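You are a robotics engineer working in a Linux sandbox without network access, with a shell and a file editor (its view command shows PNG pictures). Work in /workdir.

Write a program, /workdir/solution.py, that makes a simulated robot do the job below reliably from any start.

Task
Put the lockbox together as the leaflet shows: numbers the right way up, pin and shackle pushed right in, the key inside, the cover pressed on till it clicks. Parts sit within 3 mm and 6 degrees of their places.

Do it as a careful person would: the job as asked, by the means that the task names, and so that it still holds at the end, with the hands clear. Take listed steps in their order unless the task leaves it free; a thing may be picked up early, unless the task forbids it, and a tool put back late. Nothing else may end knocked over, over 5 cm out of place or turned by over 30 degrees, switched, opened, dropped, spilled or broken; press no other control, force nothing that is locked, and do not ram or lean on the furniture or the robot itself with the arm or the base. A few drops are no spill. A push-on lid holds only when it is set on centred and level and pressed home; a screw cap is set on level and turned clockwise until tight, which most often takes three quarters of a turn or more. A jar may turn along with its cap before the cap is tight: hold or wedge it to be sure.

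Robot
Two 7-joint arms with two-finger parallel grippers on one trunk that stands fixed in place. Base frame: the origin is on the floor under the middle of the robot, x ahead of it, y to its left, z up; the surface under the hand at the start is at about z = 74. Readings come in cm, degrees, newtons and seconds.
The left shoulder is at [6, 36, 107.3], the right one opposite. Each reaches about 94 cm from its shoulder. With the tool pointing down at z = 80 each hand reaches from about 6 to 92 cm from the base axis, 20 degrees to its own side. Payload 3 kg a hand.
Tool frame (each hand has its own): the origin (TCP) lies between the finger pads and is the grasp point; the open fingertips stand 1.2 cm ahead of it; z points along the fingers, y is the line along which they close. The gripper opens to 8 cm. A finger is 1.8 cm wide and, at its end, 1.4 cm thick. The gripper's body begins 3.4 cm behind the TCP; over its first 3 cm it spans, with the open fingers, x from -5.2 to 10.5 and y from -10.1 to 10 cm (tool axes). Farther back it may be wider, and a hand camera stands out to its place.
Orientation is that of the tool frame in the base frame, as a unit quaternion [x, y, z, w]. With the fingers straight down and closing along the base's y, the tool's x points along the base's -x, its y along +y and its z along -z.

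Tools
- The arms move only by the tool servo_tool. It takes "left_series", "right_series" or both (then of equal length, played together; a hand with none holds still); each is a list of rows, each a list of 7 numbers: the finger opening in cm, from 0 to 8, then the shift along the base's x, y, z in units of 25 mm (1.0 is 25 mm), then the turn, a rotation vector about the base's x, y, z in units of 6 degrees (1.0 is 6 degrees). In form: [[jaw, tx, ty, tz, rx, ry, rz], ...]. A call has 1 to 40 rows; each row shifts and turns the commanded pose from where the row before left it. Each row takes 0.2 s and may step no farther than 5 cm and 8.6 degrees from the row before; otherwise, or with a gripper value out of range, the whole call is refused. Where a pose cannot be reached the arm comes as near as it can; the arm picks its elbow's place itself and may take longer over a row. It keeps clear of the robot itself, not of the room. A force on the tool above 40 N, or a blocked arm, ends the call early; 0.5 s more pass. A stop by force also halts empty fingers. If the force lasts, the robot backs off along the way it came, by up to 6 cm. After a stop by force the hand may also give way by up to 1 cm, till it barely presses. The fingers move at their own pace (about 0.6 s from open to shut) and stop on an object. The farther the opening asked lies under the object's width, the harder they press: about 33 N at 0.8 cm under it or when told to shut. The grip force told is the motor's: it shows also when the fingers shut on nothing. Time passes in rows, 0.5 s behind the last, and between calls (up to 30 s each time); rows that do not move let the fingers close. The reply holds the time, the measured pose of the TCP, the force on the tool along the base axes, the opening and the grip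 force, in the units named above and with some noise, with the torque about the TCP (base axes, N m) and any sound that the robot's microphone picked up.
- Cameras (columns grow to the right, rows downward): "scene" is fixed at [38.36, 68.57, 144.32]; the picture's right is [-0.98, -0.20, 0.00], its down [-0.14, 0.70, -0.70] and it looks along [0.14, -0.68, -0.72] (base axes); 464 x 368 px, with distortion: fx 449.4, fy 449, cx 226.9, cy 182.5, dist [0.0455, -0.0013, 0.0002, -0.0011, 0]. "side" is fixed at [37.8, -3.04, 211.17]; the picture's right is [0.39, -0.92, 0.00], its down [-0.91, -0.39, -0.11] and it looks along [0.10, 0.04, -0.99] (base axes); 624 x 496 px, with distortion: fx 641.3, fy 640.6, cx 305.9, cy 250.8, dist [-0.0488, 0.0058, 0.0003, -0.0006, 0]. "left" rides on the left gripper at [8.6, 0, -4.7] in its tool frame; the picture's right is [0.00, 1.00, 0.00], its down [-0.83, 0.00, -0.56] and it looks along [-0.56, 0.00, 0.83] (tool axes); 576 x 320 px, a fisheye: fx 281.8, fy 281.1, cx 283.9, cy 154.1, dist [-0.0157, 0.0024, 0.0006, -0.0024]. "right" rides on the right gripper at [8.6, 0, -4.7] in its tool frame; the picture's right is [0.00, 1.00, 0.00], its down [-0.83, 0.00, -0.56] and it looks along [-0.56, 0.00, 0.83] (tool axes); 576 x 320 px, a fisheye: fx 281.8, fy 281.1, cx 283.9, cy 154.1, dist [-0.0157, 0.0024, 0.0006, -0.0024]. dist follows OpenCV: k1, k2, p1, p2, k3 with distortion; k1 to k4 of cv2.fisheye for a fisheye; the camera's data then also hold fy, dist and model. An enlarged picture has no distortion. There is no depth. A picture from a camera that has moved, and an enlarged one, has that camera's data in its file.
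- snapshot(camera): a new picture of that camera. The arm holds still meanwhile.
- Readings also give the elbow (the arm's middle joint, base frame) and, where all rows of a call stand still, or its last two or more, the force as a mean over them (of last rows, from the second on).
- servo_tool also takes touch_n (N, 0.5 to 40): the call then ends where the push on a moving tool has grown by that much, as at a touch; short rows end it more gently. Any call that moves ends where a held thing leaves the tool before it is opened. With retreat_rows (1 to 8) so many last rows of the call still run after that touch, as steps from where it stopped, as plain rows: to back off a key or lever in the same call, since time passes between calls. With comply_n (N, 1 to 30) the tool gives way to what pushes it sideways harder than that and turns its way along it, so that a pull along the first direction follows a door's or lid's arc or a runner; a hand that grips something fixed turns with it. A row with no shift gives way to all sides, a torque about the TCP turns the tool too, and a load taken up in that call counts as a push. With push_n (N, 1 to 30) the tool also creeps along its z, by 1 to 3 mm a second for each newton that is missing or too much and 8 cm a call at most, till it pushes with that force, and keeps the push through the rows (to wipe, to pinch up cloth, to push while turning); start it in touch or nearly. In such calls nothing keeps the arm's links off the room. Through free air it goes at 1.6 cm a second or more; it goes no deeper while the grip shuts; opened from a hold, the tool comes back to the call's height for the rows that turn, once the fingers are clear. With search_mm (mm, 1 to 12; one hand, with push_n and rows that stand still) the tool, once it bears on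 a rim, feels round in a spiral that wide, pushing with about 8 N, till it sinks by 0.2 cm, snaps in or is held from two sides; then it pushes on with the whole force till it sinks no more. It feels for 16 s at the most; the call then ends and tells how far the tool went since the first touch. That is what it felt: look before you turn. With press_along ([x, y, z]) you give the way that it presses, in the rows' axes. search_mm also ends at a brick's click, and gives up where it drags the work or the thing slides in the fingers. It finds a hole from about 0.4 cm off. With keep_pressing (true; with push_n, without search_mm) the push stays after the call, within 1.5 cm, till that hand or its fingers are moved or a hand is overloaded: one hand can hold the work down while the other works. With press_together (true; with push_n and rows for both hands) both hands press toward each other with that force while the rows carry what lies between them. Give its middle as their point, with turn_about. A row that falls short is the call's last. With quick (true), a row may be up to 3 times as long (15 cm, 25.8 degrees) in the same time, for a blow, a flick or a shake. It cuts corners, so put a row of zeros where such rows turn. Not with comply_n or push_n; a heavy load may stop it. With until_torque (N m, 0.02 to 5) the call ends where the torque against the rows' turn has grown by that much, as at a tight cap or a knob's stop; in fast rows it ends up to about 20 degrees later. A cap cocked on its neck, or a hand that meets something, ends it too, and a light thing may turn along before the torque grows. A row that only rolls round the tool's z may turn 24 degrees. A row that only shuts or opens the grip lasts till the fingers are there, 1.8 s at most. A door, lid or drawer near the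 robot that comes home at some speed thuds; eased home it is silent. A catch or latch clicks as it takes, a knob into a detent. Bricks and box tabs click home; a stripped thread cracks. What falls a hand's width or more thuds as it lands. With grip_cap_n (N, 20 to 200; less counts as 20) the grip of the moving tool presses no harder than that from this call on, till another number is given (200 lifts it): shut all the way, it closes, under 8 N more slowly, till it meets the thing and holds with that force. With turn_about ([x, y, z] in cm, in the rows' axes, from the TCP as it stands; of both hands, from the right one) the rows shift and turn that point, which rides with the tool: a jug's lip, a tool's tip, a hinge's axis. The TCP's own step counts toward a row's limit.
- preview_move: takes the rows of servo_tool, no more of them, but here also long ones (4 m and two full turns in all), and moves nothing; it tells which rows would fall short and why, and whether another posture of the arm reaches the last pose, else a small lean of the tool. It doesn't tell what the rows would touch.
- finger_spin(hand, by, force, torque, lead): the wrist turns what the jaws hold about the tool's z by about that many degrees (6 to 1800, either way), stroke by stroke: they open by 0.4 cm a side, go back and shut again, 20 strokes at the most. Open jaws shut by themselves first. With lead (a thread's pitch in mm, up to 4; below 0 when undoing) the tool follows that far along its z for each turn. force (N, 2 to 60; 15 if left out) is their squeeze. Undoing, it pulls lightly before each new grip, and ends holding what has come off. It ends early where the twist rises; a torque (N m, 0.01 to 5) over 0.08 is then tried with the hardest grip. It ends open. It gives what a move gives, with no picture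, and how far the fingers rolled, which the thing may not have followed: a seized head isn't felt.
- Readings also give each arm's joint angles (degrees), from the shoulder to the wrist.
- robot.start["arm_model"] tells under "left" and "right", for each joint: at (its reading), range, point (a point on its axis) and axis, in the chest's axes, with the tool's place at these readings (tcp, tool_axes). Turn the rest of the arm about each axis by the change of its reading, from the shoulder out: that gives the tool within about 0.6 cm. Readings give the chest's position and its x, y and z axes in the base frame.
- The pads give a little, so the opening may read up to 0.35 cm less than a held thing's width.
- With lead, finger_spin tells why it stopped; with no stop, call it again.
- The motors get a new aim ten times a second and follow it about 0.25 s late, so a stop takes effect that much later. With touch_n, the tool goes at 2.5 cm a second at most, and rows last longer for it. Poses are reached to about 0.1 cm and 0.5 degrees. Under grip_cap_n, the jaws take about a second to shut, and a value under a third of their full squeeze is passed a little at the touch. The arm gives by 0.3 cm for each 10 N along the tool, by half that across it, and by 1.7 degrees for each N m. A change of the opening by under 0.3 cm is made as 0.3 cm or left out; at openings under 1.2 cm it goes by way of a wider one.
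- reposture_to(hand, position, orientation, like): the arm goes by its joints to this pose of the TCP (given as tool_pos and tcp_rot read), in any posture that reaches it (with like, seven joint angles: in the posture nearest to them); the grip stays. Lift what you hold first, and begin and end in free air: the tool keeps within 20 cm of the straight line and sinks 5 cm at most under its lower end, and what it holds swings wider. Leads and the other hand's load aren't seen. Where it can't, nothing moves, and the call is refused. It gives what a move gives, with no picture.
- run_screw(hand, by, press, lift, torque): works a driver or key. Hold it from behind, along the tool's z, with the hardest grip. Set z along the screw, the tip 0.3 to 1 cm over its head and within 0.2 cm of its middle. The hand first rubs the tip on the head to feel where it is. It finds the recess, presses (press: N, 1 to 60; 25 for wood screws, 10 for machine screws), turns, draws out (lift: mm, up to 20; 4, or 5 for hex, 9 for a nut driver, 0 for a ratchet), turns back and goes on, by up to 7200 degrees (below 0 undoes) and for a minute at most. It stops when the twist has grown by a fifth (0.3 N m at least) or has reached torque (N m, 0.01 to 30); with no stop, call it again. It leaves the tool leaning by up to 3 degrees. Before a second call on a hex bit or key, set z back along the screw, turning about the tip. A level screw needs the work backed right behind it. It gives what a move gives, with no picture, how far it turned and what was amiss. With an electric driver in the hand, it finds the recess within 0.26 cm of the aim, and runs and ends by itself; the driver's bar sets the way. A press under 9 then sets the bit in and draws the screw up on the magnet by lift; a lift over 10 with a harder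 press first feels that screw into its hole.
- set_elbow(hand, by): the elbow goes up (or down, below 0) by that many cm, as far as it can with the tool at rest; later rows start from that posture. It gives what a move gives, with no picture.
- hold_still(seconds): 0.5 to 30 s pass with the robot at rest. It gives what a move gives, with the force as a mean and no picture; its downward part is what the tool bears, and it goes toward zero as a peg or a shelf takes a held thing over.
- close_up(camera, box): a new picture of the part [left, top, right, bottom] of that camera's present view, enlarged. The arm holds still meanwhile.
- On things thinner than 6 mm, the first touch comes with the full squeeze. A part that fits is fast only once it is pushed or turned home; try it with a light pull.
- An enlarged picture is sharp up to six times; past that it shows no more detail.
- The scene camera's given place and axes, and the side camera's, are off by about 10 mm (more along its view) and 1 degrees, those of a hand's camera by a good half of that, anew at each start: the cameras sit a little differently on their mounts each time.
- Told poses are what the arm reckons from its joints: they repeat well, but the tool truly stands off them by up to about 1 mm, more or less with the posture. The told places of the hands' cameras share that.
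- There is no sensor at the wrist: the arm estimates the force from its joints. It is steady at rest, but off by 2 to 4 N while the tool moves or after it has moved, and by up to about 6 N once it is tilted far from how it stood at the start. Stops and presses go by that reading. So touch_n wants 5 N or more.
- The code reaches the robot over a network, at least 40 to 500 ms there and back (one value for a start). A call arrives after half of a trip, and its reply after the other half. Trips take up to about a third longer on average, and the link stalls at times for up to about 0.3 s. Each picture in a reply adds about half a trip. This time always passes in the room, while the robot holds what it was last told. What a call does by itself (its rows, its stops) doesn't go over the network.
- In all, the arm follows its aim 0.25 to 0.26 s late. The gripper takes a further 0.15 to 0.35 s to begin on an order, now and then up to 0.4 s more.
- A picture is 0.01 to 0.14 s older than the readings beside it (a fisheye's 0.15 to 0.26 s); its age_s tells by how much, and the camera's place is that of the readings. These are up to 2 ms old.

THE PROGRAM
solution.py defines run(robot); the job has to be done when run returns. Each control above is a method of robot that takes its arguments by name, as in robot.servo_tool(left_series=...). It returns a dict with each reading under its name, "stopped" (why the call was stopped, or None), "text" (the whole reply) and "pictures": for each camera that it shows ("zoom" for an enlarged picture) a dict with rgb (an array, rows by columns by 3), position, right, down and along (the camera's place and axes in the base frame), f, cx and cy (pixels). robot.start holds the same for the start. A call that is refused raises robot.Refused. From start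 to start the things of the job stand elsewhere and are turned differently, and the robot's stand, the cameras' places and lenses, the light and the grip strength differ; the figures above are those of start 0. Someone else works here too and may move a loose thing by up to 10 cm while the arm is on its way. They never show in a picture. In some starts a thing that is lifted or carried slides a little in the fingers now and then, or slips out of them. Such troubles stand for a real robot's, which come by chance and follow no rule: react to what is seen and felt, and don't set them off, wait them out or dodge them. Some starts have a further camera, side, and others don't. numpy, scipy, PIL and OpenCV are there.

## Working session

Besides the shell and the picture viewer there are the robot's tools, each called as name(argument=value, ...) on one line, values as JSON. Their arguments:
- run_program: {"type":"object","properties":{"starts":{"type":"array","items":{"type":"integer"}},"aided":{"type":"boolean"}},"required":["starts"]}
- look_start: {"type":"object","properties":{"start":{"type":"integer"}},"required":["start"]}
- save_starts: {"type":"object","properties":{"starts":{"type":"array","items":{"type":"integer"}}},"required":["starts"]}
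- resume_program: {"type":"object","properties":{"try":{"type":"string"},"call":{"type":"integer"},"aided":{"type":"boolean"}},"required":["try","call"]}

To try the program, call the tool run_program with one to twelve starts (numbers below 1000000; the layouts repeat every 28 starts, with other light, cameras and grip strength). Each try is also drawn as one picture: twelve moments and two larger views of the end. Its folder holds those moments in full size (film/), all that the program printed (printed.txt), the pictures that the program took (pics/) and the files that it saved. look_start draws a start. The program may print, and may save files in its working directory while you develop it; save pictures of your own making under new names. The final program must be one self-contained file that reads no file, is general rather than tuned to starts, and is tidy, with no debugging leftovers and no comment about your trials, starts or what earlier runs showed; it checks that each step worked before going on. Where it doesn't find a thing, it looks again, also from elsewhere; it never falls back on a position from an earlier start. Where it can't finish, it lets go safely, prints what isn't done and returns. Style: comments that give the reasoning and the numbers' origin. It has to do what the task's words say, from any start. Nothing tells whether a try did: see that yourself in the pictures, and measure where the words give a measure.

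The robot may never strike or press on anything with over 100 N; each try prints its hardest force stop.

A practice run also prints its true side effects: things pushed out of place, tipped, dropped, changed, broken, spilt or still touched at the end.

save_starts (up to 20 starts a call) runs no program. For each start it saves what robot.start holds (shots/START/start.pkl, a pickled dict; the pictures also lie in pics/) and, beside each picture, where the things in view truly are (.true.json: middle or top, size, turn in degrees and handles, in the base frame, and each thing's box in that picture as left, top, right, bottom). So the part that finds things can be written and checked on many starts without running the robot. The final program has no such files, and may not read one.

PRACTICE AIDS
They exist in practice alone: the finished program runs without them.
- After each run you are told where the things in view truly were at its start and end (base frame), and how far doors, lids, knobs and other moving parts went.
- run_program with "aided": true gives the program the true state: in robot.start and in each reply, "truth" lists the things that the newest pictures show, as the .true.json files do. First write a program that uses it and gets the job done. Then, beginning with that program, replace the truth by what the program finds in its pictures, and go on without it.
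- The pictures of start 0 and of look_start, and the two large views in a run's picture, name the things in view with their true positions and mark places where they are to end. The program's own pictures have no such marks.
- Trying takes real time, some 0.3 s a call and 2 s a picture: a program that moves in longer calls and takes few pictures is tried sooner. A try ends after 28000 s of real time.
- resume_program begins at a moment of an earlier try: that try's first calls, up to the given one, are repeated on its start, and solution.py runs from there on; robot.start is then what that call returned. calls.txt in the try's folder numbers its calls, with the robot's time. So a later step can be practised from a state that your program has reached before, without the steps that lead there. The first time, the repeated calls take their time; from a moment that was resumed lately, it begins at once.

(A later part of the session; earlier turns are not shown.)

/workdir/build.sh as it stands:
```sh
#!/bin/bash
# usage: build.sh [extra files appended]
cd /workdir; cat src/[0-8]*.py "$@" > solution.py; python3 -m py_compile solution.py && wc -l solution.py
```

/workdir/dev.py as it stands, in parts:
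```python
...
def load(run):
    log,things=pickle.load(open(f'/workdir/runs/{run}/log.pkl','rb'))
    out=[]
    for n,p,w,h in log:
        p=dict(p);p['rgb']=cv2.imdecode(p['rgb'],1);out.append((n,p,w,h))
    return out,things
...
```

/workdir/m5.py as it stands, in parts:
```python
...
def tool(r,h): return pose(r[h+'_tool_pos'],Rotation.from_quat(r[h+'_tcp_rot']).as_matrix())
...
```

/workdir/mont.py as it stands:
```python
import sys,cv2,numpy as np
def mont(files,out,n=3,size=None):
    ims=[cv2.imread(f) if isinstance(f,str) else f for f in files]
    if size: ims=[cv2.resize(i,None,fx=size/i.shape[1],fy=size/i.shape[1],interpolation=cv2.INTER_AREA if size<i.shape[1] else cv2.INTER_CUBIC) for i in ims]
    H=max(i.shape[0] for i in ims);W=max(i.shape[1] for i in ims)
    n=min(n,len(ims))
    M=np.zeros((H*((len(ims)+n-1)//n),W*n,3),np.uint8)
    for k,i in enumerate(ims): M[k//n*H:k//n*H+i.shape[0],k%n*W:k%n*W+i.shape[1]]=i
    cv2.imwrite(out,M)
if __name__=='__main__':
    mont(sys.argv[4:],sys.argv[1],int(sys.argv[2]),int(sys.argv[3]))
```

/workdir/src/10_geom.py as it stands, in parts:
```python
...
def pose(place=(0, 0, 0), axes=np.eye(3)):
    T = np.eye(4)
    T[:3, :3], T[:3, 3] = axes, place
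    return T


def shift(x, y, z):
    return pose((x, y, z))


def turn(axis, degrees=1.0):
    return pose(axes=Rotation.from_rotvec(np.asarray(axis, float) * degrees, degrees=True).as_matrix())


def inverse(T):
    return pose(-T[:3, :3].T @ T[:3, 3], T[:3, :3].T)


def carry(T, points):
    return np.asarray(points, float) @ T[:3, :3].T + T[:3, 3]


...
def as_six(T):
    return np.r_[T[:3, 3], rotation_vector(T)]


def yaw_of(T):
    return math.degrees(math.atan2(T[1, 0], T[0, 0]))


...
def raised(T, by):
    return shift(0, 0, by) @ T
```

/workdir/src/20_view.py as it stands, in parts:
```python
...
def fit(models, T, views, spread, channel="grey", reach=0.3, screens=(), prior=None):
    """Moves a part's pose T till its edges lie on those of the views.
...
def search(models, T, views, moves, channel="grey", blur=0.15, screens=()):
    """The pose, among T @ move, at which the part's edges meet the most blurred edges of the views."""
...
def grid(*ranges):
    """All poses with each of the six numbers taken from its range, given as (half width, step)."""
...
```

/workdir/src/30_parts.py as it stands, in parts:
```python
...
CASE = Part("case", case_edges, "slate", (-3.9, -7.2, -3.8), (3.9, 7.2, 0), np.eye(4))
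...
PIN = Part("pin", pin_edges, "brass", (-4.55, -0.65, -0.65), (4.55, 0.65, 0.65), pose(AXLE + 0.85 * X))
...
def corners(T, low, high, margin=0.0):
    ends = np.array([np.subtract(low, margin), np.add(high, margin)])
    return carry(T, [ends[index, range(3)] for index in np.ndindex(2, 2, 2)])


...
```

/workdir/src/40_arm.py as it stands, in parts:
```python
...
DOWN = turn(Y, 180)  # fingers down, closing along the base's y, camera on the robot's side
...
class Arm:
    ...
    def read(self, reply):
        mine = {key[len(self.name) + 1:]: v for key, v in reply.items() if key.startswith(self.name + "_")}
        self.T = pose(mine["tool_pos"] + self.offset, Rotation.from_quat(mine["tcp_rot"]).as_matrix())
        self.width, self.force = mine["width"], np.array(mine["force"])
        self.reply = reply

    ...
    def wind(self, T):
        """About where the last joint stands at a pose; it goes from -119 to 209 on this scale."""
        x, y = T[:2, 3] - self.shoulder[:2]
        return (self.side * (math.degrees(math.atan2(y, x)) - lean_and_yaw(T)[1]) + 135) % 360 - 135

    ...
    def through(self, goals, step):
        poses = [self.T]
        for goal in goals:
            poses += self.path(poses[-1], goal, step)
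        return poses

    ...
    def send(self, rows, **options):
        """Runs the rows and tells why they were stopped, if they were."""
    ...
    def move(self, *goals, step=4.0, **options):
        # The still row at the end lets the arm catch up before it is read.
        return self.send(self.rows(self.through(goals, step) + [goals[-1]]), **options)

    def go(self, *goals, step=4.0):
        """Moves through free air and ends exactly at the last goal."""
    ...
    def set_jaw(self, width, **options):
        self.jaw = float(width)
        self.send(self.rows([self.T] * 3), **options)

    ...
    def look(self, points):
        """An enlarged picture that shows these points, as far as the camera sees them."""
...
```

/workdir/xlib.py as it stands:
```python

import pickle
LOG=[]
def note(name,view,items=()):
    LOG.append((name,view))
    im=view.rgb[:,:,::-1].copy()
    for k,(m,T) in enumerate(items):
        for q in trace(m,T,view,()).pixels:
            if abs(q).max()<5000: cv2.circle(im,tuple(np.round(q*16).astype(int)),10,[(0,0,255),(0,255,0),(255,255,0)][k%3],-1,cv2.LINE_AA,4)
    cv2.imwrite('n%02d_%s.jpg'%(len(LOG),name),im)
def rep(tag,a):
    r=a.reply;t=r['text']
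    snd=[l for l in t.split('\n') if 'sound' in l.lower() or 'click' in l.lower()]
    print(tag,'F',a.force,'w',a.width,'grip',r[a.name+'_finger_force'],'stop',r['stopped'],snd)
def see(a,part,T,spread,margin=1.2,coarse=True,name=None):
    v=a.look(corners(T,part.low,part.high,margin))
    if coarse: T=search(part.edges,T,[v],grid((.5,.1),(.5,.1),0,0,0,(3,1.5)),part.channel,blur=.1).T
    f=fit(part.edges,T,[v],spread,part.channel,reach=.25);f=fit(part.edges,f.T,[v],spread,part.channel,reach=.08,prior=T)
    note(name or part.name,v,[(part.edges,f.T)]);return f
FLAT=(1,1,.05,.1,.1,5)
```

View /workdir/v/a.png

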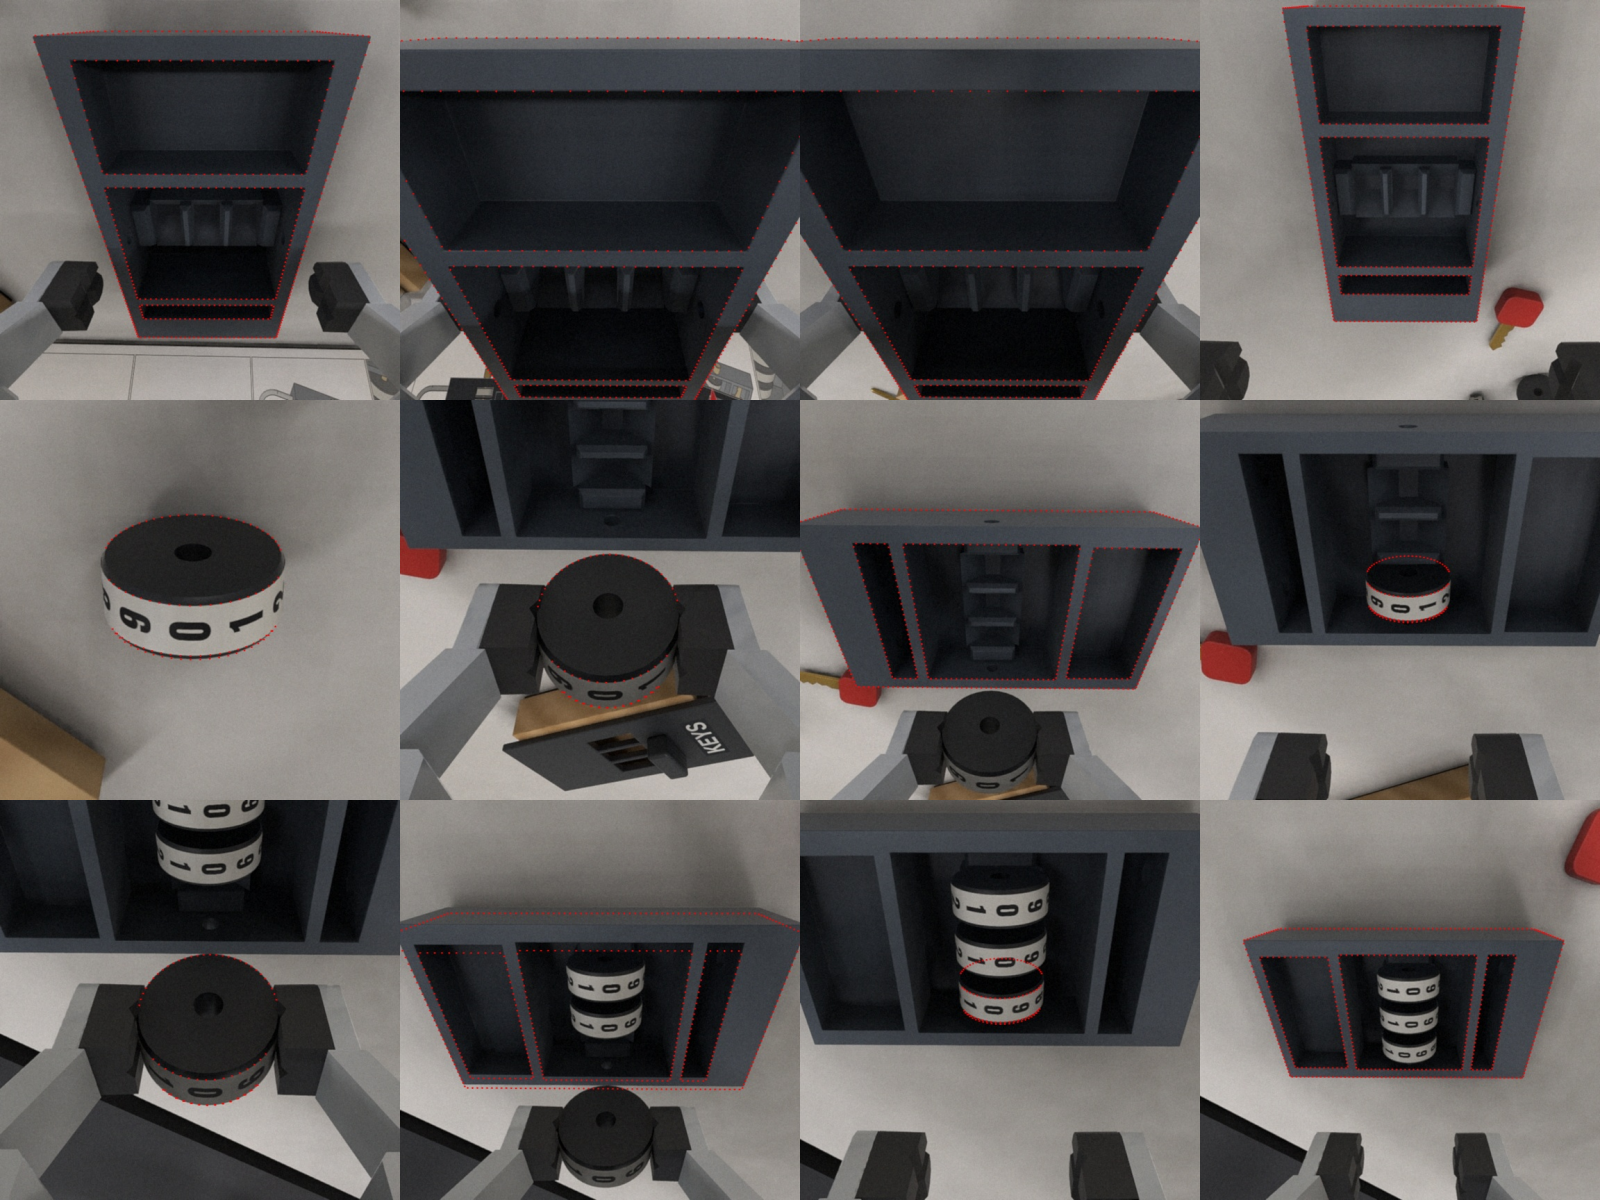

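```bash
cd /workdir && cp exp.py exp_b.py && cat >> xlib.py <<'EOF'
def resume(robot,run,start):
    np.set_printoptions(suppress=True,precision=2,linewidth=200)
    st=pickle.load(open('/workdir/runs/%s/state.pkl'%run,'rb'))
    robot.start=pickle.load(open('/workdir/shots/%d/start.pkl'%start,'rb'))
    L,R=Arm(robot,'left'),Arm(robot,'right');r=robot.hold_still(seconds=.5)
    for a,k in((L,'L'),(R,'R')): a.read(r);a.jaw=a.width;a.correction=st[k]
    return L,R,st
def push(a,way,n,d,tag='push',**o):
    for k in range(n):
        s=a.send([[a.jaw,*(way*d/2.5).tolist(),0,0,0]]+[[a.jaw,0,0,0,0,0,0]]*2,**o);rep('%s %s'%(tag,a.T[:3,3]),a)
        if s: break
EOF
cat > exp.py <<'EOF'
def run(robot):
    L,R,st=resume(robot,'013_start13',13);C=st['C'];a=R
    P=pose((53.6,-36.8,74.43))@turn(Z,-8)@turn(Y,-3.3)
    G=shift(3.85,0,0)@turn(Y,20)@shift(0,0,.6)@DOWN
    print(a.wind(P@G),a.wind(C@PIN.home@G))
    a.set_jaw(3.5);a.go(raised(a.T,4));a.go(raised(P@G,9));f=see(a,PIN,P,(1,1,.05,.001,.3,5));P=f.T;print('pin',f.score,as_six(P))
    a.go(raised(P@G,2));a.go(P@G,step=.7);rep('down',a);a.set_jaw(0);rep('grip',a);a.go(raised(P@G,9),step=2)
    H=C@PIN.home
    a.go(raised(H@shift(8.5,0,0)@G,6));a.go(H@shift(8.5,0,0)@G,step=1.5)
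    f=see(a,PIN,a.T@inverse(G),(.3,.1,.3,.001,5,2),coarse=False);print('in hand',f.score,as_six(G@inverse(a.T)@f.T));G2=inverse(f.T)@a.T
    a.go(raised(H@shift(3,0,0)@G,5))
    f=see(a,CASE,C,FLAT);print('case',f.score,as_six(inverse(C)@f.T));C=f.T;H=C@PIN.home
    a.go(raised(H@shift(8.2,0,0)@G2,5));a.go(H@shift(8.2,0,0)@G2,step=1.5);note('before',a.look(corners(H@shift(4,0,0),(-3,-3,-1),(3,3,1))))
    print(as_six(inverse(H)@a.T@inverse(G2)))
    for k in range(9):
        s=a.move(H@shift(7.2-k,0,0)@G2 if k<8 else H@shift(-.3,0,0)@G2,step=.25,touch_n=12);print(as_six(inverse(H)@a.T@inverse(G2)),a.force@C[:3,:3],s and s[:70]);rep('',a)
        if s: break
    note('after',a.look(corners(H,(-4,-3,-1),(5,3,1))))
    print(a.reply['text'][-400:])
EOF
./build.sh xlib.py exp.py
```

```text
640 solution.py
```

resume_program(try="013_start13", call=126, aided=true)

```text
start 13: the program ran to its end; ended at 230 s after 45 calls; force stops 0; side effects: lockbox pin is still touched; picture: runs/014_start13/film.png
truly, at the start (base frame, cm): lockbox case middle [68.3, -3.0, 75.9], turned -90.0 degrees; number wheel middle [58.7, -12.7, 75.5], turned 133.0 degrees; number wheel middle [57.0, -2.3, 75.5], turned 152.0 degrees; number wheel middle [56.2, -7.4, 75.5], turned 60.0 degrees; axle pin middle [53.6, -36.8, 74.5], turned -8.0 degrees; steel shackle middle [77.2, -21.5, 76.2], turned -75.0 degrees; door key middle [49.9, 0.3, 74.5], turned -60.0 degrees; lockbox cover middle [53.0, 20.0, 76.5], turned -108.0 degrees; cover rest block middle [53.0, 20.0, 75.2], turned -108.0 degrees; wheel holder middle [56.0, -25.0, 74.8], turned -90.0 degrees; shackle block middle [76.0, -21.8, 74.9], turned -75.0 degrees; leaflet middle [94.2, 0.5, 87.3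], turned -92.0 degrees
truly, at the end (base frame, cm): lockbox case middle [37.2, 2.1, 75.9], turned -132.0 degrees; number wheel middle [38.5, 3.3, 76.9], turned -132.0 degrees; number wheel middle [37.3, 1.9, 76.9], turned -132.0 degrees; number wheel middle [36.1, 0.6, 76.9], turned -132.0 degrees; axle pin middle [36.4, 1.0, 77.0], turned -132.0 degrees; steel shackle middle [77.2, -21.5, 76.2], turned -75.0 degrees; door key middle [49.9, 0.3, 74.5], turned -60.0 degrees; lockbox cover middle [53.0, 20.0, 76.5], turned -108.0 degrees; cover rest block middle [53.0, 20.0, 75.2], turned -108.0 degrees; wheel holder middle [56.0, -25.0, 74.8], turned -90.0 degrees
-6.479352876145043 173.3728923231713
pin 0.9175257731958762 [ 53.32 -36.86  74.42  -0.23  -3.29  -7.87]
down F [-0.8  1.2  8.8] w 3.56 grip 0.2 stop None []
grip F [2.2 2.  7.4] w 1.19 grip 28.2 stop None []
in hand 0.6804123711340206 [ 0.35 -0.02 -0.24  0.12 -1.43  0.23]
case 0.24154589371980675 [-0.27  0.4   0.01 -0.   -0.    3.45]
[ 7.87  0.15  0.02 -0.   -0.23 -0.17]
[ 7.55 -0.05 -0.07  0.11 -0.23 -0.41] [-0.47  1.59 -0.1 ] None
 F [ 1.5 -0.7 -0.1] w 1.19 grip 27.8 stop None []
[ 6.2  -0.04 -0.08 -0.26  0.01  0.44] [-0.67  0.61 -1.7 ] None
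 F [ 0.9  0.1 -1.7] w 1.19 grip 28.5 stop None []
[ 5.24 -0.05  0.05  0.24 -0.24  0.3 ] [ 0.02  0.28 -5.3 ] None
 F [ 0.2 -0.2 -5.3] w 1.19 grip 28.2 stop None []
[ 4.1  -0.02  0.02 -0.07  0.37 -0.11] [-0.1   0.72 -3.  ] None
 F [ 0.6 -0.4 -3. ] w 1.19 grip 27.9 stop None []
[ 3.24 -0.03  0.02 -0.07  0.37 -0.11] [-0.79  1.04 -2.3 ] None
 F [ 1.3 -0.1 -2.3] w 1.19 grip 28.0 stop None []
[ 2.36 -0.03  0.03 -0.25 -0.31 -0.13] [4.48 0.22 0.2 ] None
 F [-2.8 -3.5  0.2] w 1.19 grip 28.3 stop None []
[ 2.11 -0.01 -0.   -0.15 -0.09 -0.1 ] [-1.85 -0.17 -3.  ] stopped in row 3 (right hand): the force on the tool changed by as muc
 F [ 1.1  1.5 -3. ] w 1.19 grip 28.2 stop stopped in row 3 (right hand): the force on the tool changed by as much as was asked; the commanded pose now lies on the row's line, as far along as the tool got []
5.5, 8.8, 156.1, 12.5, -23.1, -188.5]
right_elbow: [19.99, -20.3, 132.29]
right joints allow a turn about the tool's z of: [350.0, -90.0]
chest position: [0.01, 0.01, 107.29]
chest axes: [[1.0, 0.0, 0.0], [0.0, 1.0, 0.0], [0.0, 0.0, 1.0]]
stopped in row 3 (right hand): the force on the tool changed by as much as was asked; the commanded pose now lies on the row's line, as far along as the tool got
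```

```bash
cd /workdir && python3 mont.py v/a.png 3 500 runs/014_start13/n0*.jpg runs/014_start13/film/11*; cat runs/014_start13/calls.txt | tail -45 | awk '{printf "%s:%s:%s ",$1,$2,$4}'
```

```text
127:165.2:hold_still 128:166.2:servo_tool 129:167.3:servo_tool 130:168.4:servo_tool 131:169.5:servo_tool 132:176.8:servo_tool 133:177.9:servo_tool 134:178.9:servo_tool 135:179.1:close_up 136:180.6:servo_tool 137:181.7:servo_tool 138:182.7:servo_tool 139:184.2:servo_tool 140:185.3:servo_tool 141:186.4:servo_tool 142:187.9:servo_tool 143:189.8:servo_tool 144:190.9:servo_tool 145:191.9:servo_tool 146:199.6:servo_tool 147:200.8:servo_tool 148:201.8:servo_tool 149:203.5:servo_tool 150:204.7:servo_tool 151:205.7:servo_tool 152:205.9:close_up 153:207.3:servo_tool 154:208.6:servo_tool 155:209.6:servo_tool 156:209.8:close_up 157:211.3:servo_tool 158:212.4:servo_tool 159:213.5:servo_tool 160:215.2:servo_tool 161:216.2:servo_tool 162:217.3:servo_tool 163:217.6:close_up 164:219.1:servo_tool 165:221.2:servo_tool 166:223.1:servo_tool 167:225.0:servo_tool 168:226.7:servo_tool 169:228.6:servo_tool 170:229.8:servo_tool 171:230.0:close_up 
```

View /workdir/v/a.png

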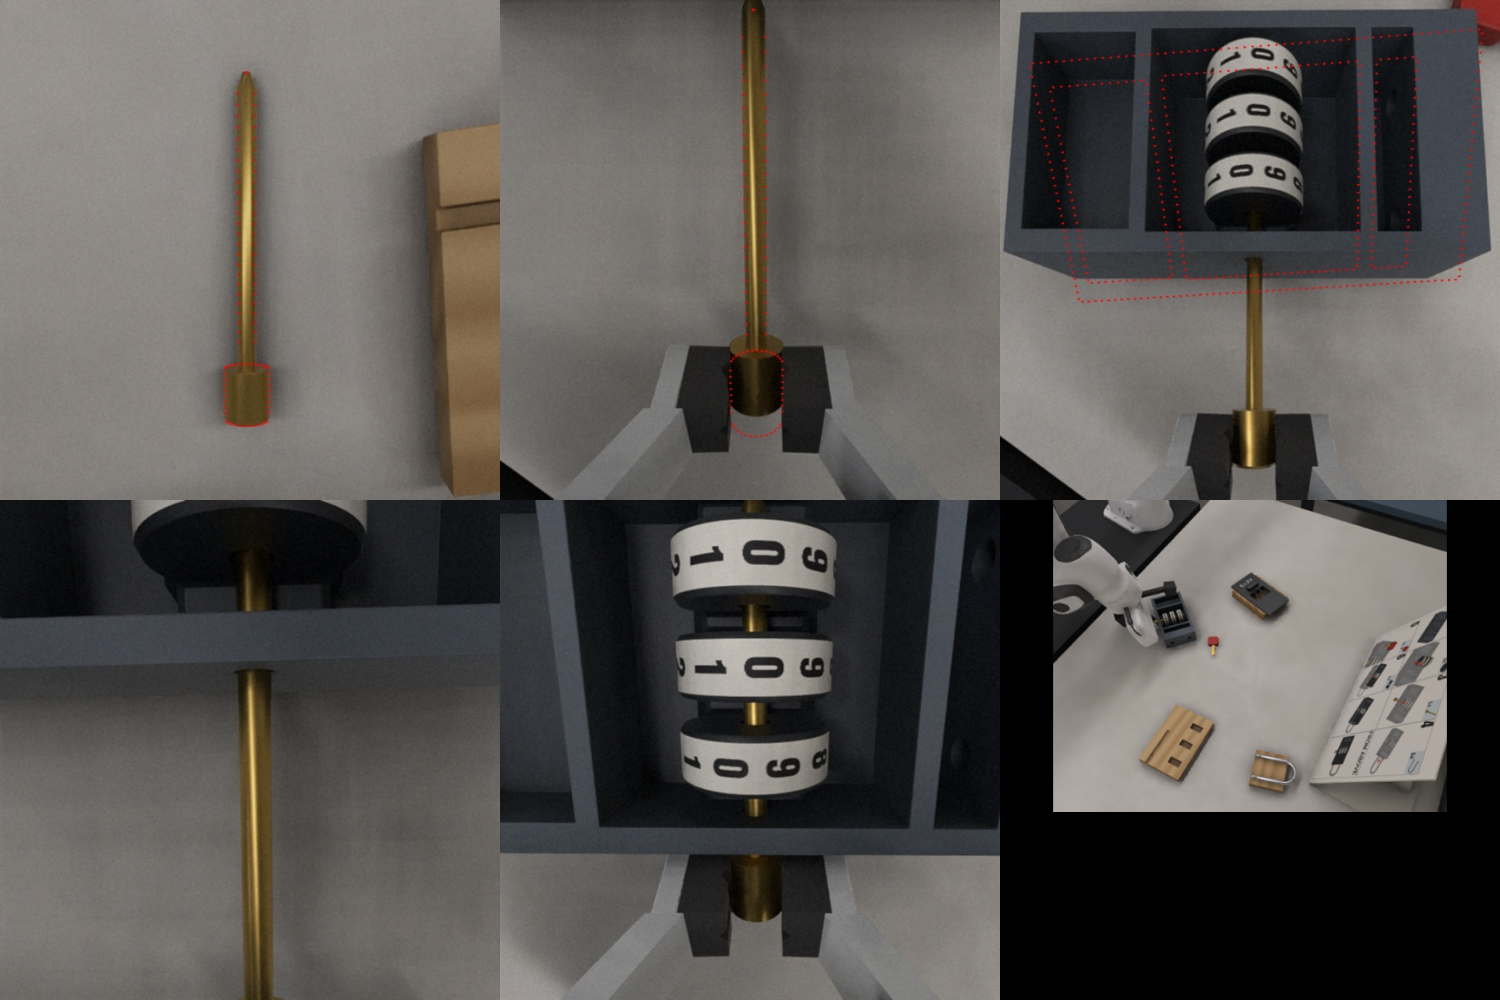

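```bash
cd /workdir && cat > exp.py <<'EOF'
def run(robot):
    L,R,st=resume(robot,'013_start13',13);a=R
    C=pose((37.2,2.1,77.8))@turn(Z,-132)
    a.set_jaw(3);a.move(raised(a.T,3),step=1);a.set_jaw(0)
    G=shift(7.6,.2,-.6)@DOWN
    a.go(raised(C@G,6));f=see(a,CASE,C,FLAT);C=f.T;print(f.score,as_six(C))
    f=see(a,PIN,C@PIN.home,(1,.02,.02,.001,.1,.1));print('pin',f.score,as_six(inverse(C)@f.T))
    a.go(C@G,step=1.5)
    for k in range(16):
        r=robot.servo_tool(right_series=[[0,*(-C[:3,0]*.15/2.5).tolist(),0,0,0]]+[[0]*7]*3);a.read(r)
        print(as_six(inverse(C)@a.T)[:3],np.array(r['right_mean force'])@C[:3,:3],[k for k in r if 'sound' in k],r['text'].split('1.0]]')[-1])
    a.move(C@G,step=1);a.go(raised(C@G,6));f=see(a,CASE,C,FLAT);print(f.score,as_six(inverse(C)@f.T));C=f.T
    f=see(a,PIN,C@PIN.home,(1,.02,.02,.001,.1,.1));print('pin',f.score,as_six(inverse(C)@f.T))
    for t in robot.snapshot(camera='right')['truth']: print(t['name'],carry(inverse(C),t['centre']))
EOF
./build.sh xlib.py exp.py
```

```text
635 solution.py
```

resume_program(try="014_start13", call=171, aided=true)

```text
start 13: the program ran to its end; ended at 273 s after 33 calls; force stops 0; side effects: none; picture: runs/015_start13/film.png
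truly, at the start (base frame, cm): lockbox case middle [68.3, -3.0, 75.9], turned -90.0 degrees; number wheel middle [58.7, -12.7, 75.5], turned 133.0 degrees; number wheel middle [57.0, -2.3, 75.5], turned 152.0 degrees; number wheel middle [56.2, -7.4, 75.5], turned 60.0 degrees; axle pin middle [53.6, -36.8, 74.5], turned -8.0 degrees; steel shackle middle [77.2, -21.5, 76.2], turned -75.0 degrees; door key middle [49.9, 0.3, 74.5], turned -60.0 degrees; lockbox cover middle [53.0, 20.0, 76.5], turned -108.0 degrees; cover rest block middle [53.0, 20.0, 75.2], turned -108.0 degrees; wheel holder middle [56.0, -25.0, 74.8], turned -90.0 degrees; shackle block middle [76.0, -21.8, 74.9], turned -75.0 degrees; leaflet middle [94.2, 0.5, 87.3], turned -92.0 degrees
truly, at the end (base frame, cm): lockbox case middle [40.8, 6.8, 75.9], turned -130.0 degrees; number wheel middle [42.1, 8.0, 76.8], turned -130.0 degrees; number wheel middle [40.9, 6.6, 76.8], turned -130.0 degrees; number wheel middle [39.8, 5.3, 76.8], turned -130.0 degrees; axle pin middle [37.1, 1.8, 76.8], turned -131.0 degrees; steel shackle middle [77.2, -21.5, 76.2], turned -75.0 degrees; door key middle [49.9, 0.3, 74.5], turned -60.0 degrees; lockbox cover middle [53.0, 20.0, 76.5], turned -108.0 degrees; cover rest block middle [53.0, 20.0, 75.2], turned -108.0 degrees; wheel holder middle [56.0, -25.0, 74.8], turned -90.0 degrees
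0.02643171806167401 [  37.96    2.18   77.8     0.     -0.   -133.86]
pin 0.2 [ 0.23 -0.31 -0.89 -0.    0.    3.  ]
[ 7.43  0.21 -0.57] [-0.17  1.04 -0.51] [] 
[ 7.3   0.17 -0.6 ] [-0.15  1.16 -1.03] [] 
[ 7.13  0.24 -0.62] [ 0.15  0.95 -0.83] [] 
[ 7.    0.15 -0.6 ] [ 0.11  0.92 -0.83] [] 
[ 6.84  0.2  -0.6 ] [ 0.27  0.87 -0.65] [] 
[ 6.62  0.17 -0.63] [ 0.46  0.83 -1.07] [] 
[ 6.55  0.22 -0.63] [ 0.47  0.66 -1.01] [] 
[ 6.41  0.14 -0.62] [ 0.4   0.58 -1.06] [] 
[ 6.25  0.19 -0.62] [ 0.12  0.52 -1.33] [] 
[ 6.01  0.16 -0.61] [ 0.12  0.64 -0.88] [] 
[ 5.94  0.21 -0.64] [-0.13  0.54 -0.74] [] 
[ 5.82  0.15 -0.6 ] [-0.34  0.82 -0.43] [] 
[ 5.68  0.18 -0.6 ] [ 0.26  0.84 -0.66] [] 
[ 5.53  0.11 -0.6 ] [ 0.21  1.1  -0.75] [] 
[ 5.36  0.14 -0.59] [ 0.08  1.19 -0.76] [] 
[ 5.17  0.13 -0.62] [-0.14  0.95 -0.69] [] 
0.05194805194805195 [-0.34  0.11  0.   -0.   -0.   -2.13]
pin 0.29508196721311475 [ 0.34 -0.3  -0.89 -0.    0.    3.  ]
lockbox case [-4.91 -1.44 -1.9 ]
number wheel [-6.68 -1.4  -1.  ]
number wheel [-4.85 -1.23 -1.  ]
number wheel [-3.15 -1.06 -1.  ]
axle pin [ 1.22 -0.42 -1.  ]
steel shackle [-11.43  44.2   -1.6 ]
door key [-6.94  9.55 -3.3 ]
lockbox cover [-22.86  -2.46  -1.3 ]
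cover rest block [-22.86  -2.46  -2.6 ]
wheel holder [ 6.25 31.99 -3.  ]
```

```bash
cd /workdir && ls runs/015_start13/film; python3 mont.py v/a.png 4 400 runs/015_start13/n0[13]*.jpg runs/015_start13/film/0[0-5]*;  cat runs/015_start13/calls.txt | tail -33 | head -12| awk '{printf "%s:%s:%s ",$1,$2,$4}'
```

```text
00_164s.png
01_177s.png
02_186s.png
03_186s.png
04_200s.png
05_211s.png
06_223s.png
07_236s.png
08_249s.png
09_249s.png
10_262s.png
11_273s.png
172:231.7:hold_still 173:234.0:servo_tool 174:235.5:servo_tool 175:237.0:servo_tool 176:238.6:servo_tool 177:238.7:close_up 178:239.1:close_up 179:241.1:servo_tool 180:242.1:servo_tool 181:243.2:servo_tool 182:244.7:servo_tool 183:246.2:servo_tool 
```

View /workdir/v/a.png

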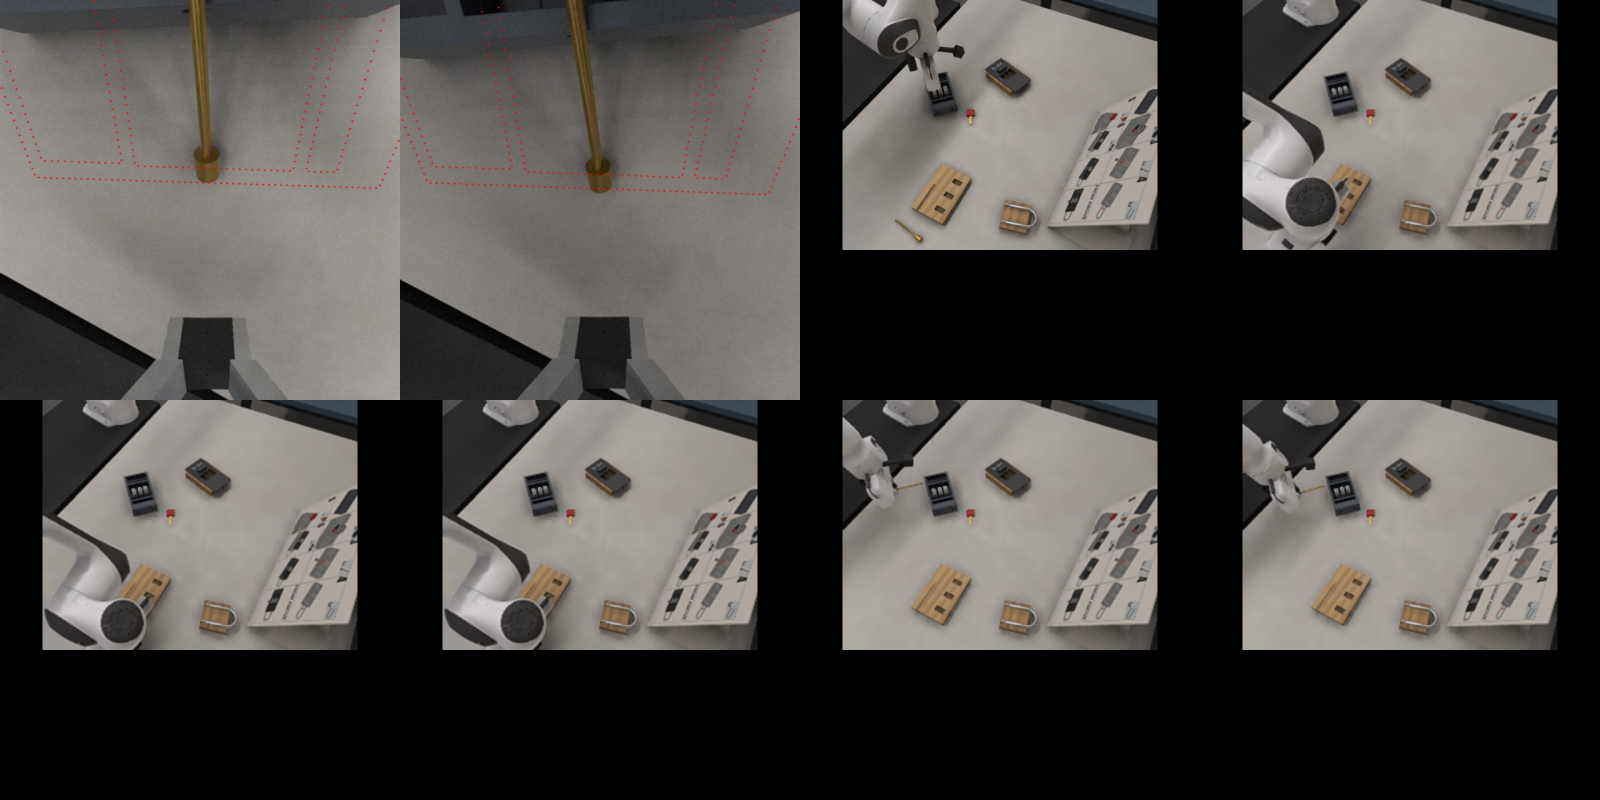

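```bash
cd /workdir && cat > exp.py <<'EOF'
def run(robot):
    L,R,st=resume(robot,'013_start13',13);a=R
    def tr(tag):
        print(tag,a.reply['clock'],a.T[:3,3],a.force,[(t['name'][-4:],t['centre']) for t in robot.snapshot(camera='right')['truth'] if t['name'] in('lockbox case','axle pin')])
    tr('start')
    a.set_jaw(3);tr('open')
    for k in range(3): a.move(raised(a.T,1),step=1);tr('up')
    a.set_jaw(0);tr('shut')
    for k in range(4): a.move(raised(a.T,1),step=1);tr('up')
EOF
./build.sh xlib.py exp.py
```

```text
630 solution.py
```

resume_program(try="014_start13", call=171, aided=true)

```text
start 13: the program ran to its end; ended at 246 s after 20 calls; force stops 0; side effects: none; picture: runs/016_start13/film.png
truly, at the start (base frame, cm): lockbox case middle [68.3, -3.0, 75.9], turned -90.0 degrees; number wheel middle [58.7, -12.7, 75.5], turned 133.0 degrees; number wheel middle [57.0, -2.3, 75.5], turned 152.0 degrees; number wheel middle [56.2, -7.4, 75.5], turned 60.0 degrees; axle pin middle [53.6, -36.8, 74.5], turned -8.0 degrees; steel shackle middle [77.2, -21.5, 76.2], turned -75.0 degrees; door key middle [49.9, 0.3, 74.5], turned -60.0 degrees; lockbox cover middle [53.0, 20.0, 76.5], turned -108.0 degrees; cover rest block middle [53.0, 20.0, 75.2], turned -108.0 degrees; wheel holder middle [56.0, -25.0, 74.8], turned -90.0 degrees; shackle block middle [76.0, -21.8, 74.9], turned -75.0 degrees; leaflet middle [94.2, 0.5, 87.3], turned -92.0 degrees
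truly, at the end (base frame, cm): lockbox case middle [40.8, 6.8, 75.9], turned -130.0 degrees; number wheel middle [42.1, 8.0, 76.8], turned -130.0 degrees; number wheel middle [40.9, 6.6, 76.8], turned -130.0 degrees; number wheel middle [39.8, 5.3, 76.8], turned -130.0 degrees; axle pin middle [37.2, 1.8, 76.8], turned -132.0 degrees; steel shackle middle [77.2, -21.5, 76.2], turned -75.0 degrees; door key middle [49.9, 0.3, 74.5], turned -60.0 degrees; lockbox cover middle [53.0, 20.0, 76.5], turned -108.0 degrees; cover rest block middle [53.0, 20.0, 75.2], turned -108.0 degrees; wheel holder middle [56.0, -25.0, 74.8], turned -90.0 degrees
start 231.7 [34.15 -1.53 77.53] [-3.1 -2.8 -0.6] [('case', [40.8, 6.8, 75.9]), (' pin', [37.0, 1.5, 77.7])]
open 234.1 [34.12 -1.56 77.55] [ 0.1  1.  -1.1] [('case', [40.8, 6.8, 75.9]), (' pin', [37.2, 1.8, 76.8])]
up 235.5 [34.21 -1.42 78.56] [ 1.2  0.8 -1.5] [('case', [40.8, 6.8, 75.9]), (' pin', [37.2, 1.8, 76.8])]
up 236.8 [34.19 -1.4  79.53] [ 1.3 -0.3 -2.2] [('case', [40.8, 6.8, 75.9]), (' pin', [37.2, 1.8, 76.8])]
up 238.2 [34.24 -1.38 80.52] [ 0.4  0.1 -1.9] [('case', [40.8, 6.8, 75.9]), (' pin', [37.2, 1.8, 76.8])]
shut 240.0 [34.24 -1.38 80.51] [ 0.5  0.1 -1.8] [('case', [40.8, 6.8, 75.9]), (' pin', [37.2, 1.8, 76.8])]
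up 241.4 [34.26 -1.41 81.52] [ 1.2  0.1 -2.7] [('case', [40.8, 6.8, 75.9]), (' pin', [37.2, 1.8, 76.8])]
up 242.7 [34.24 -1.38 82.54] [ 1.3  0.1 -3. ] [('case', [40.8, 6.8, 75.9]), (' pin', [37.2, 1.8, 76.8])]
up 244.1 [34.25 -1.37 83.51] [ 1.4  0.5 -2.7] [('case', [40.8, 6.8, 75.9]), (' pin', [37.2, 1.8, 76.8])]
up 245.4 [34.19 -1.37 84.54] [ 1.   1.  -3.2] [('case', [40.8, 6.8, 75.9]), (' pin', [37.2, 1.8, 76.8])]
```

```bash
cd /workdir && ls runs/014_start13/film | tr '\n' ' '; python3 mont.py v/a.png 4 394 runs/015_start13/film/0[4-7]* runs/014_start13/film/0[6-9]*; python3 -c "
import cv2;a=cv2.imread('v/a.png');print(a.shape)"
```

```text
00_0s.png 01_18s.png 02_34s.png 03_51s.png 04_70s.png 05_89s.png 06_101s.png 07_119s.png 08_142s.png 09_167s.png 10_200s.png 11_230s.png (492, 1576, 3)
```

View /workdir/v/a.png

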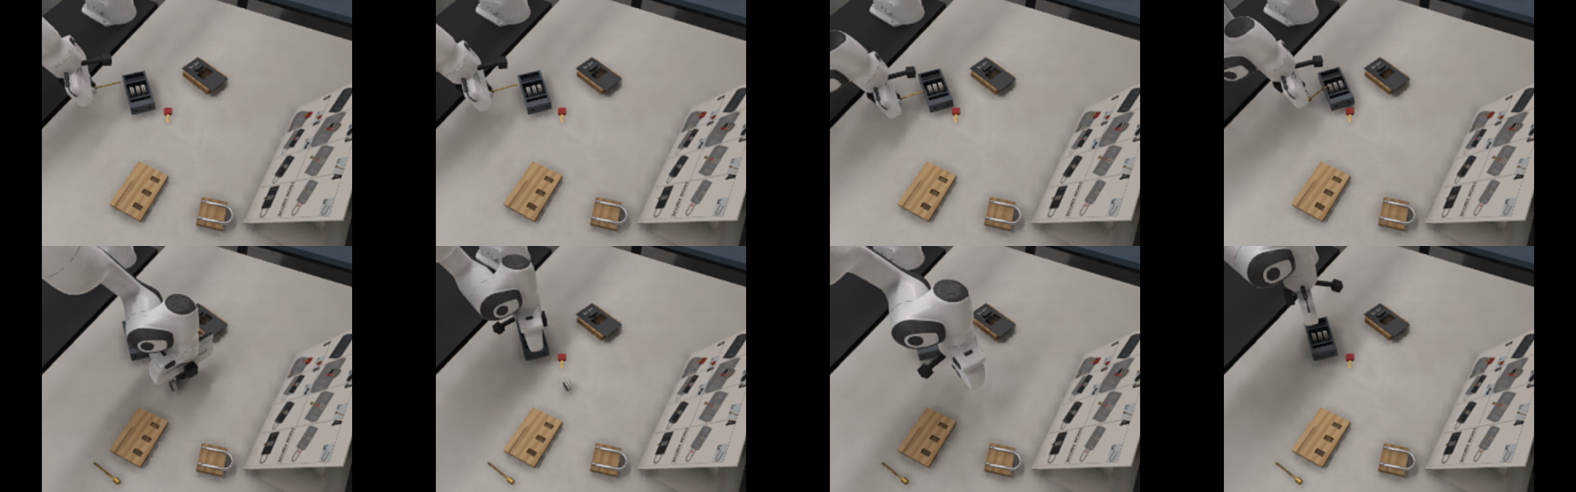

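```bash
cd /workdir && cat >> xlib.py <<'EOF'
def held(a,part,G,spread,moves,margin=.8):
    T=a.T@inverse(G);v=a.look(corners(T,part.low,part.high,margin));T=v.tool@inverse(G)
    s=search(part.edges,T,[v],moves,part.channel,blur=.05).T
    f=fit(part.edges,s,[v],spread,part.channel,reach=.15,prior=T);f=fit(part.edges,f.T,[v],spread,part.channel,reach=.05,prior=T)
    note('held',v,[(part.edges,f.T)]);print('in hand',round(f.score,2),as_six(inverse(T)@f.T));return inverse(f.T)@a.T
def creep(a,C,way,n,d,**o):
    for k in range(n):
        r=a.robot.servo_tool(**{a.name+'_series':[[a.jaw,*(way*d/2.5).tolist(),0,0,0]]+[[a.jaw]+[0]*6]*3},**o);a.read(r)
        print(as_six(inverse(C)@a.T)[:3],a.force@C[:3,:3],r['text'].split('chest axes')[-1].split('\n',1)[1:])
def truths(a,C,names):
    for t in a.robot.snapshot(camera=a.name)['truth']:
        if t['name'].split()[-1] in names: print(t['name'],carry(inverse(C),t['centre']),t['yaw']-yaw_of(C),t['tilt'])
EOF
cat > exp.py <<'EOF'
def run(robot):
    L,R,st=resume(robot,'013_start13',13);C=st['C'];a=R
    P=pose((53.6,-36.8,74.43))@turn(Z,-8)@turn(Y,-3.3)
    G=shift(4.0,0,0)@turn(Y,3.3)@shift(0,0,.7)@DOWN
    a.set_jaw(3.5);a.go(raised(a.T,4));a.go(raised(P@G,9));f=see(a,PIN,P,(1,1,.05,.001,.3,5));P=f.T;print('pin',f.score,as_six(P))
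    a.go(raised(P@G,2));a.go(P@G,step=.7);rep('down',a);a.set_jaw(0);rep('grip',a);a.go(raised(P@G,9),step=2)
    H=C@PIN.home
    a.go(raised(H@shift(4,0,0)@G,7))
    G2=held(a,PIN,G,(.3,.1,.1,.001,5,2),grid((.5,.05),(.1,.05),0,0,(4,1),(1,.5)))
    f=see(a,CASE,C,FLAT);print('case',f.score,as_six(inverse(C)@f.T));C=f.T;H=C@PIN.home
    a.go(raised(H@shift(8.2,0,0)@G2,7));a.go(H@shift(8.2,0,0)@G2,step=1.5);note('before',a.look(corners(H@shift(4,0,0),(-3,-3,-1),(3,3,1))))
    G2=held(a,PIN,G2,(.3,.1,.1,.001,5,2),grid((.5,.05),(.1,.05),0,0,(4,1),(1,.5)))
    for k in range(9):
        s=a.move(H@shift(7.2-k,0,0)@G2 if k<7 else H@shift(.2,0,0)@G2,step=.25,touch_n=6);print(as_six(inverse(H)@a.T@inverse(G2)),a.force@C[:3,:3],s and s[:70])
        if s: break
    note('after',a.look(corners(H,(-4,-3,-1),(5,3,1))))
    a.set_jaw(3);a.move(shift(*C[:3,0]*2.5)@a.T,step=1);a.set_jaw(0)
    truths(a,C,('case','pin'))
    a.go(C@shift(7.4,.2,-.6)@DOWN)
    creep(a,C,-C[:3,0],14,.15)
    a.move(C@shift(7.4,.2,-.6)@DOWN,step=1);a.go(raised(a.T,6));truths(a,C,('case','pin'))
EOF
./build.sh xlib.py exp.py
```

```text
654 solution.py
```

resume_program(try="013_start13", call=126, aided=true)

```text
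start 13: the program crashed; ended at 194 s after 20 calls; force stops 0; side effects: none; picture: runs/017_start13/film.png
truly, at the start (base frame, cm): lockbox case middle [68.3, -3.0, 75.9], turned -90.0 degrees; number wheel middle [58.7, -12.7, 75.5], turned 133.0 degrees; number wheel middle [57.0, -2.3, 75.5], turned 152.0 degrees; number wheel middle [56.2, -7.4, 75.5], turned 60.0 degrees; axle pin middle [53.6, -36.8, 74.5], turned -8.0 degrees; steel shackle middle [77.2, -21.5, 76.2], turned -75.0 degrees; door key middle [49.9, 0.3, 74.5], turned -60.0 degrees; lockbox cover middle [53.0, 20.0, 76.5], turned -108.0 degrees; cover rest block middle [53.0, 20.0, 75.2], turned -108.0 degrees; wheel holder middle [56.0, -25.0, 74.8], turned -90.0 degrees; shackle block middle [76.0, -21.8, 74.9], turned -75.0 degrees; leaflet middle [94.2, 0.5, 87.3], turned -92.0 degrees
truly, at the end (base frame, cm): lockbox case middle [37.3, 3.1, 75.9], turned -135.0 degrees; number wheel middle [38.6, 4.2, 76.8], turned -135.0 degrees; number wheel middle [37.4, 2.9, 76.9], turned -135.0 degrees; number wheel middle [36.1, 1.6, 76.8], turned -135.0 degrees; axle pin middle [40.2, -34.9, 74.6], turned 115.0 degrees; steel shackle middle [77.2, -21.5, 76.2], turned -75.0 degrees; door key middle [49.9, 0.3, 74.5], turned -60.0 degrees; lockbox cover middle [53.0, 20.0, 76.5], turned -108.0 degrees; wheel holder middle [56.0, -25.0, 74.8], turned -90.0 degrees; shackle block middle [76.0, -21.8, 74.9], turned -75.0 degrees; cover rest block middle [53.0, 20.0, 75.2], turned -108.0 degrees
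pin 0.8433734939759037 [ 53.35 -36.84  74.41  -0.23  -3.28  -7.84]
down F [ 0.9  1.9 -0.7] w 3.6 grip 0.1 stop None []
grip F [ 1.   2.  -0.7] w 1.19 grip 28.2 stop None []
Traceback (most recent call last):
  File "solution.py", line 641, in run
    a.go(raised(H@shift(4,0,0)@G,7))
    ~~~~^^^^^^^^^^^^^^^^^^^^^^^^^^^^
  File "solution.py", line 544, in go
    raise Trouble(f"the {self.name} hand didn't get where it was sent ({stopped or 'out of reach'})")
<run_path>.Trouble: the right hand didn't get where it was sent (stopped in row 9 (right hand): the held thing left the tool; the commanded pose is now the measured one)
```

```bash
cd /workdir && python3 - <<'EOF'
s=open('exp.py').read()
s=s.replace("    a.go(raised(H@shift(4,0,0)@G,7))\n","""    ps=a.through([raised(H@shift(4,0,0)@G,7)],2.)
    for q in ps[4::4]:
        st_=a.move(q,step=2);print(a.reply['clock'],a.width,a.reply['right_finger_force'],st_);held(a,PIN,G,(.3,.1,.1,.001,5,2),grid((.5,.05),(.1,.05),0,0,(4,1),(1,.5)))
        if st_: return
    a.go(raised(H@shift(4,0,0)@G,7))
""")
open('exp.py','w').write(s)
EOF
./build.sh xlib.py exp.py
```

```text
658 solution.py
```

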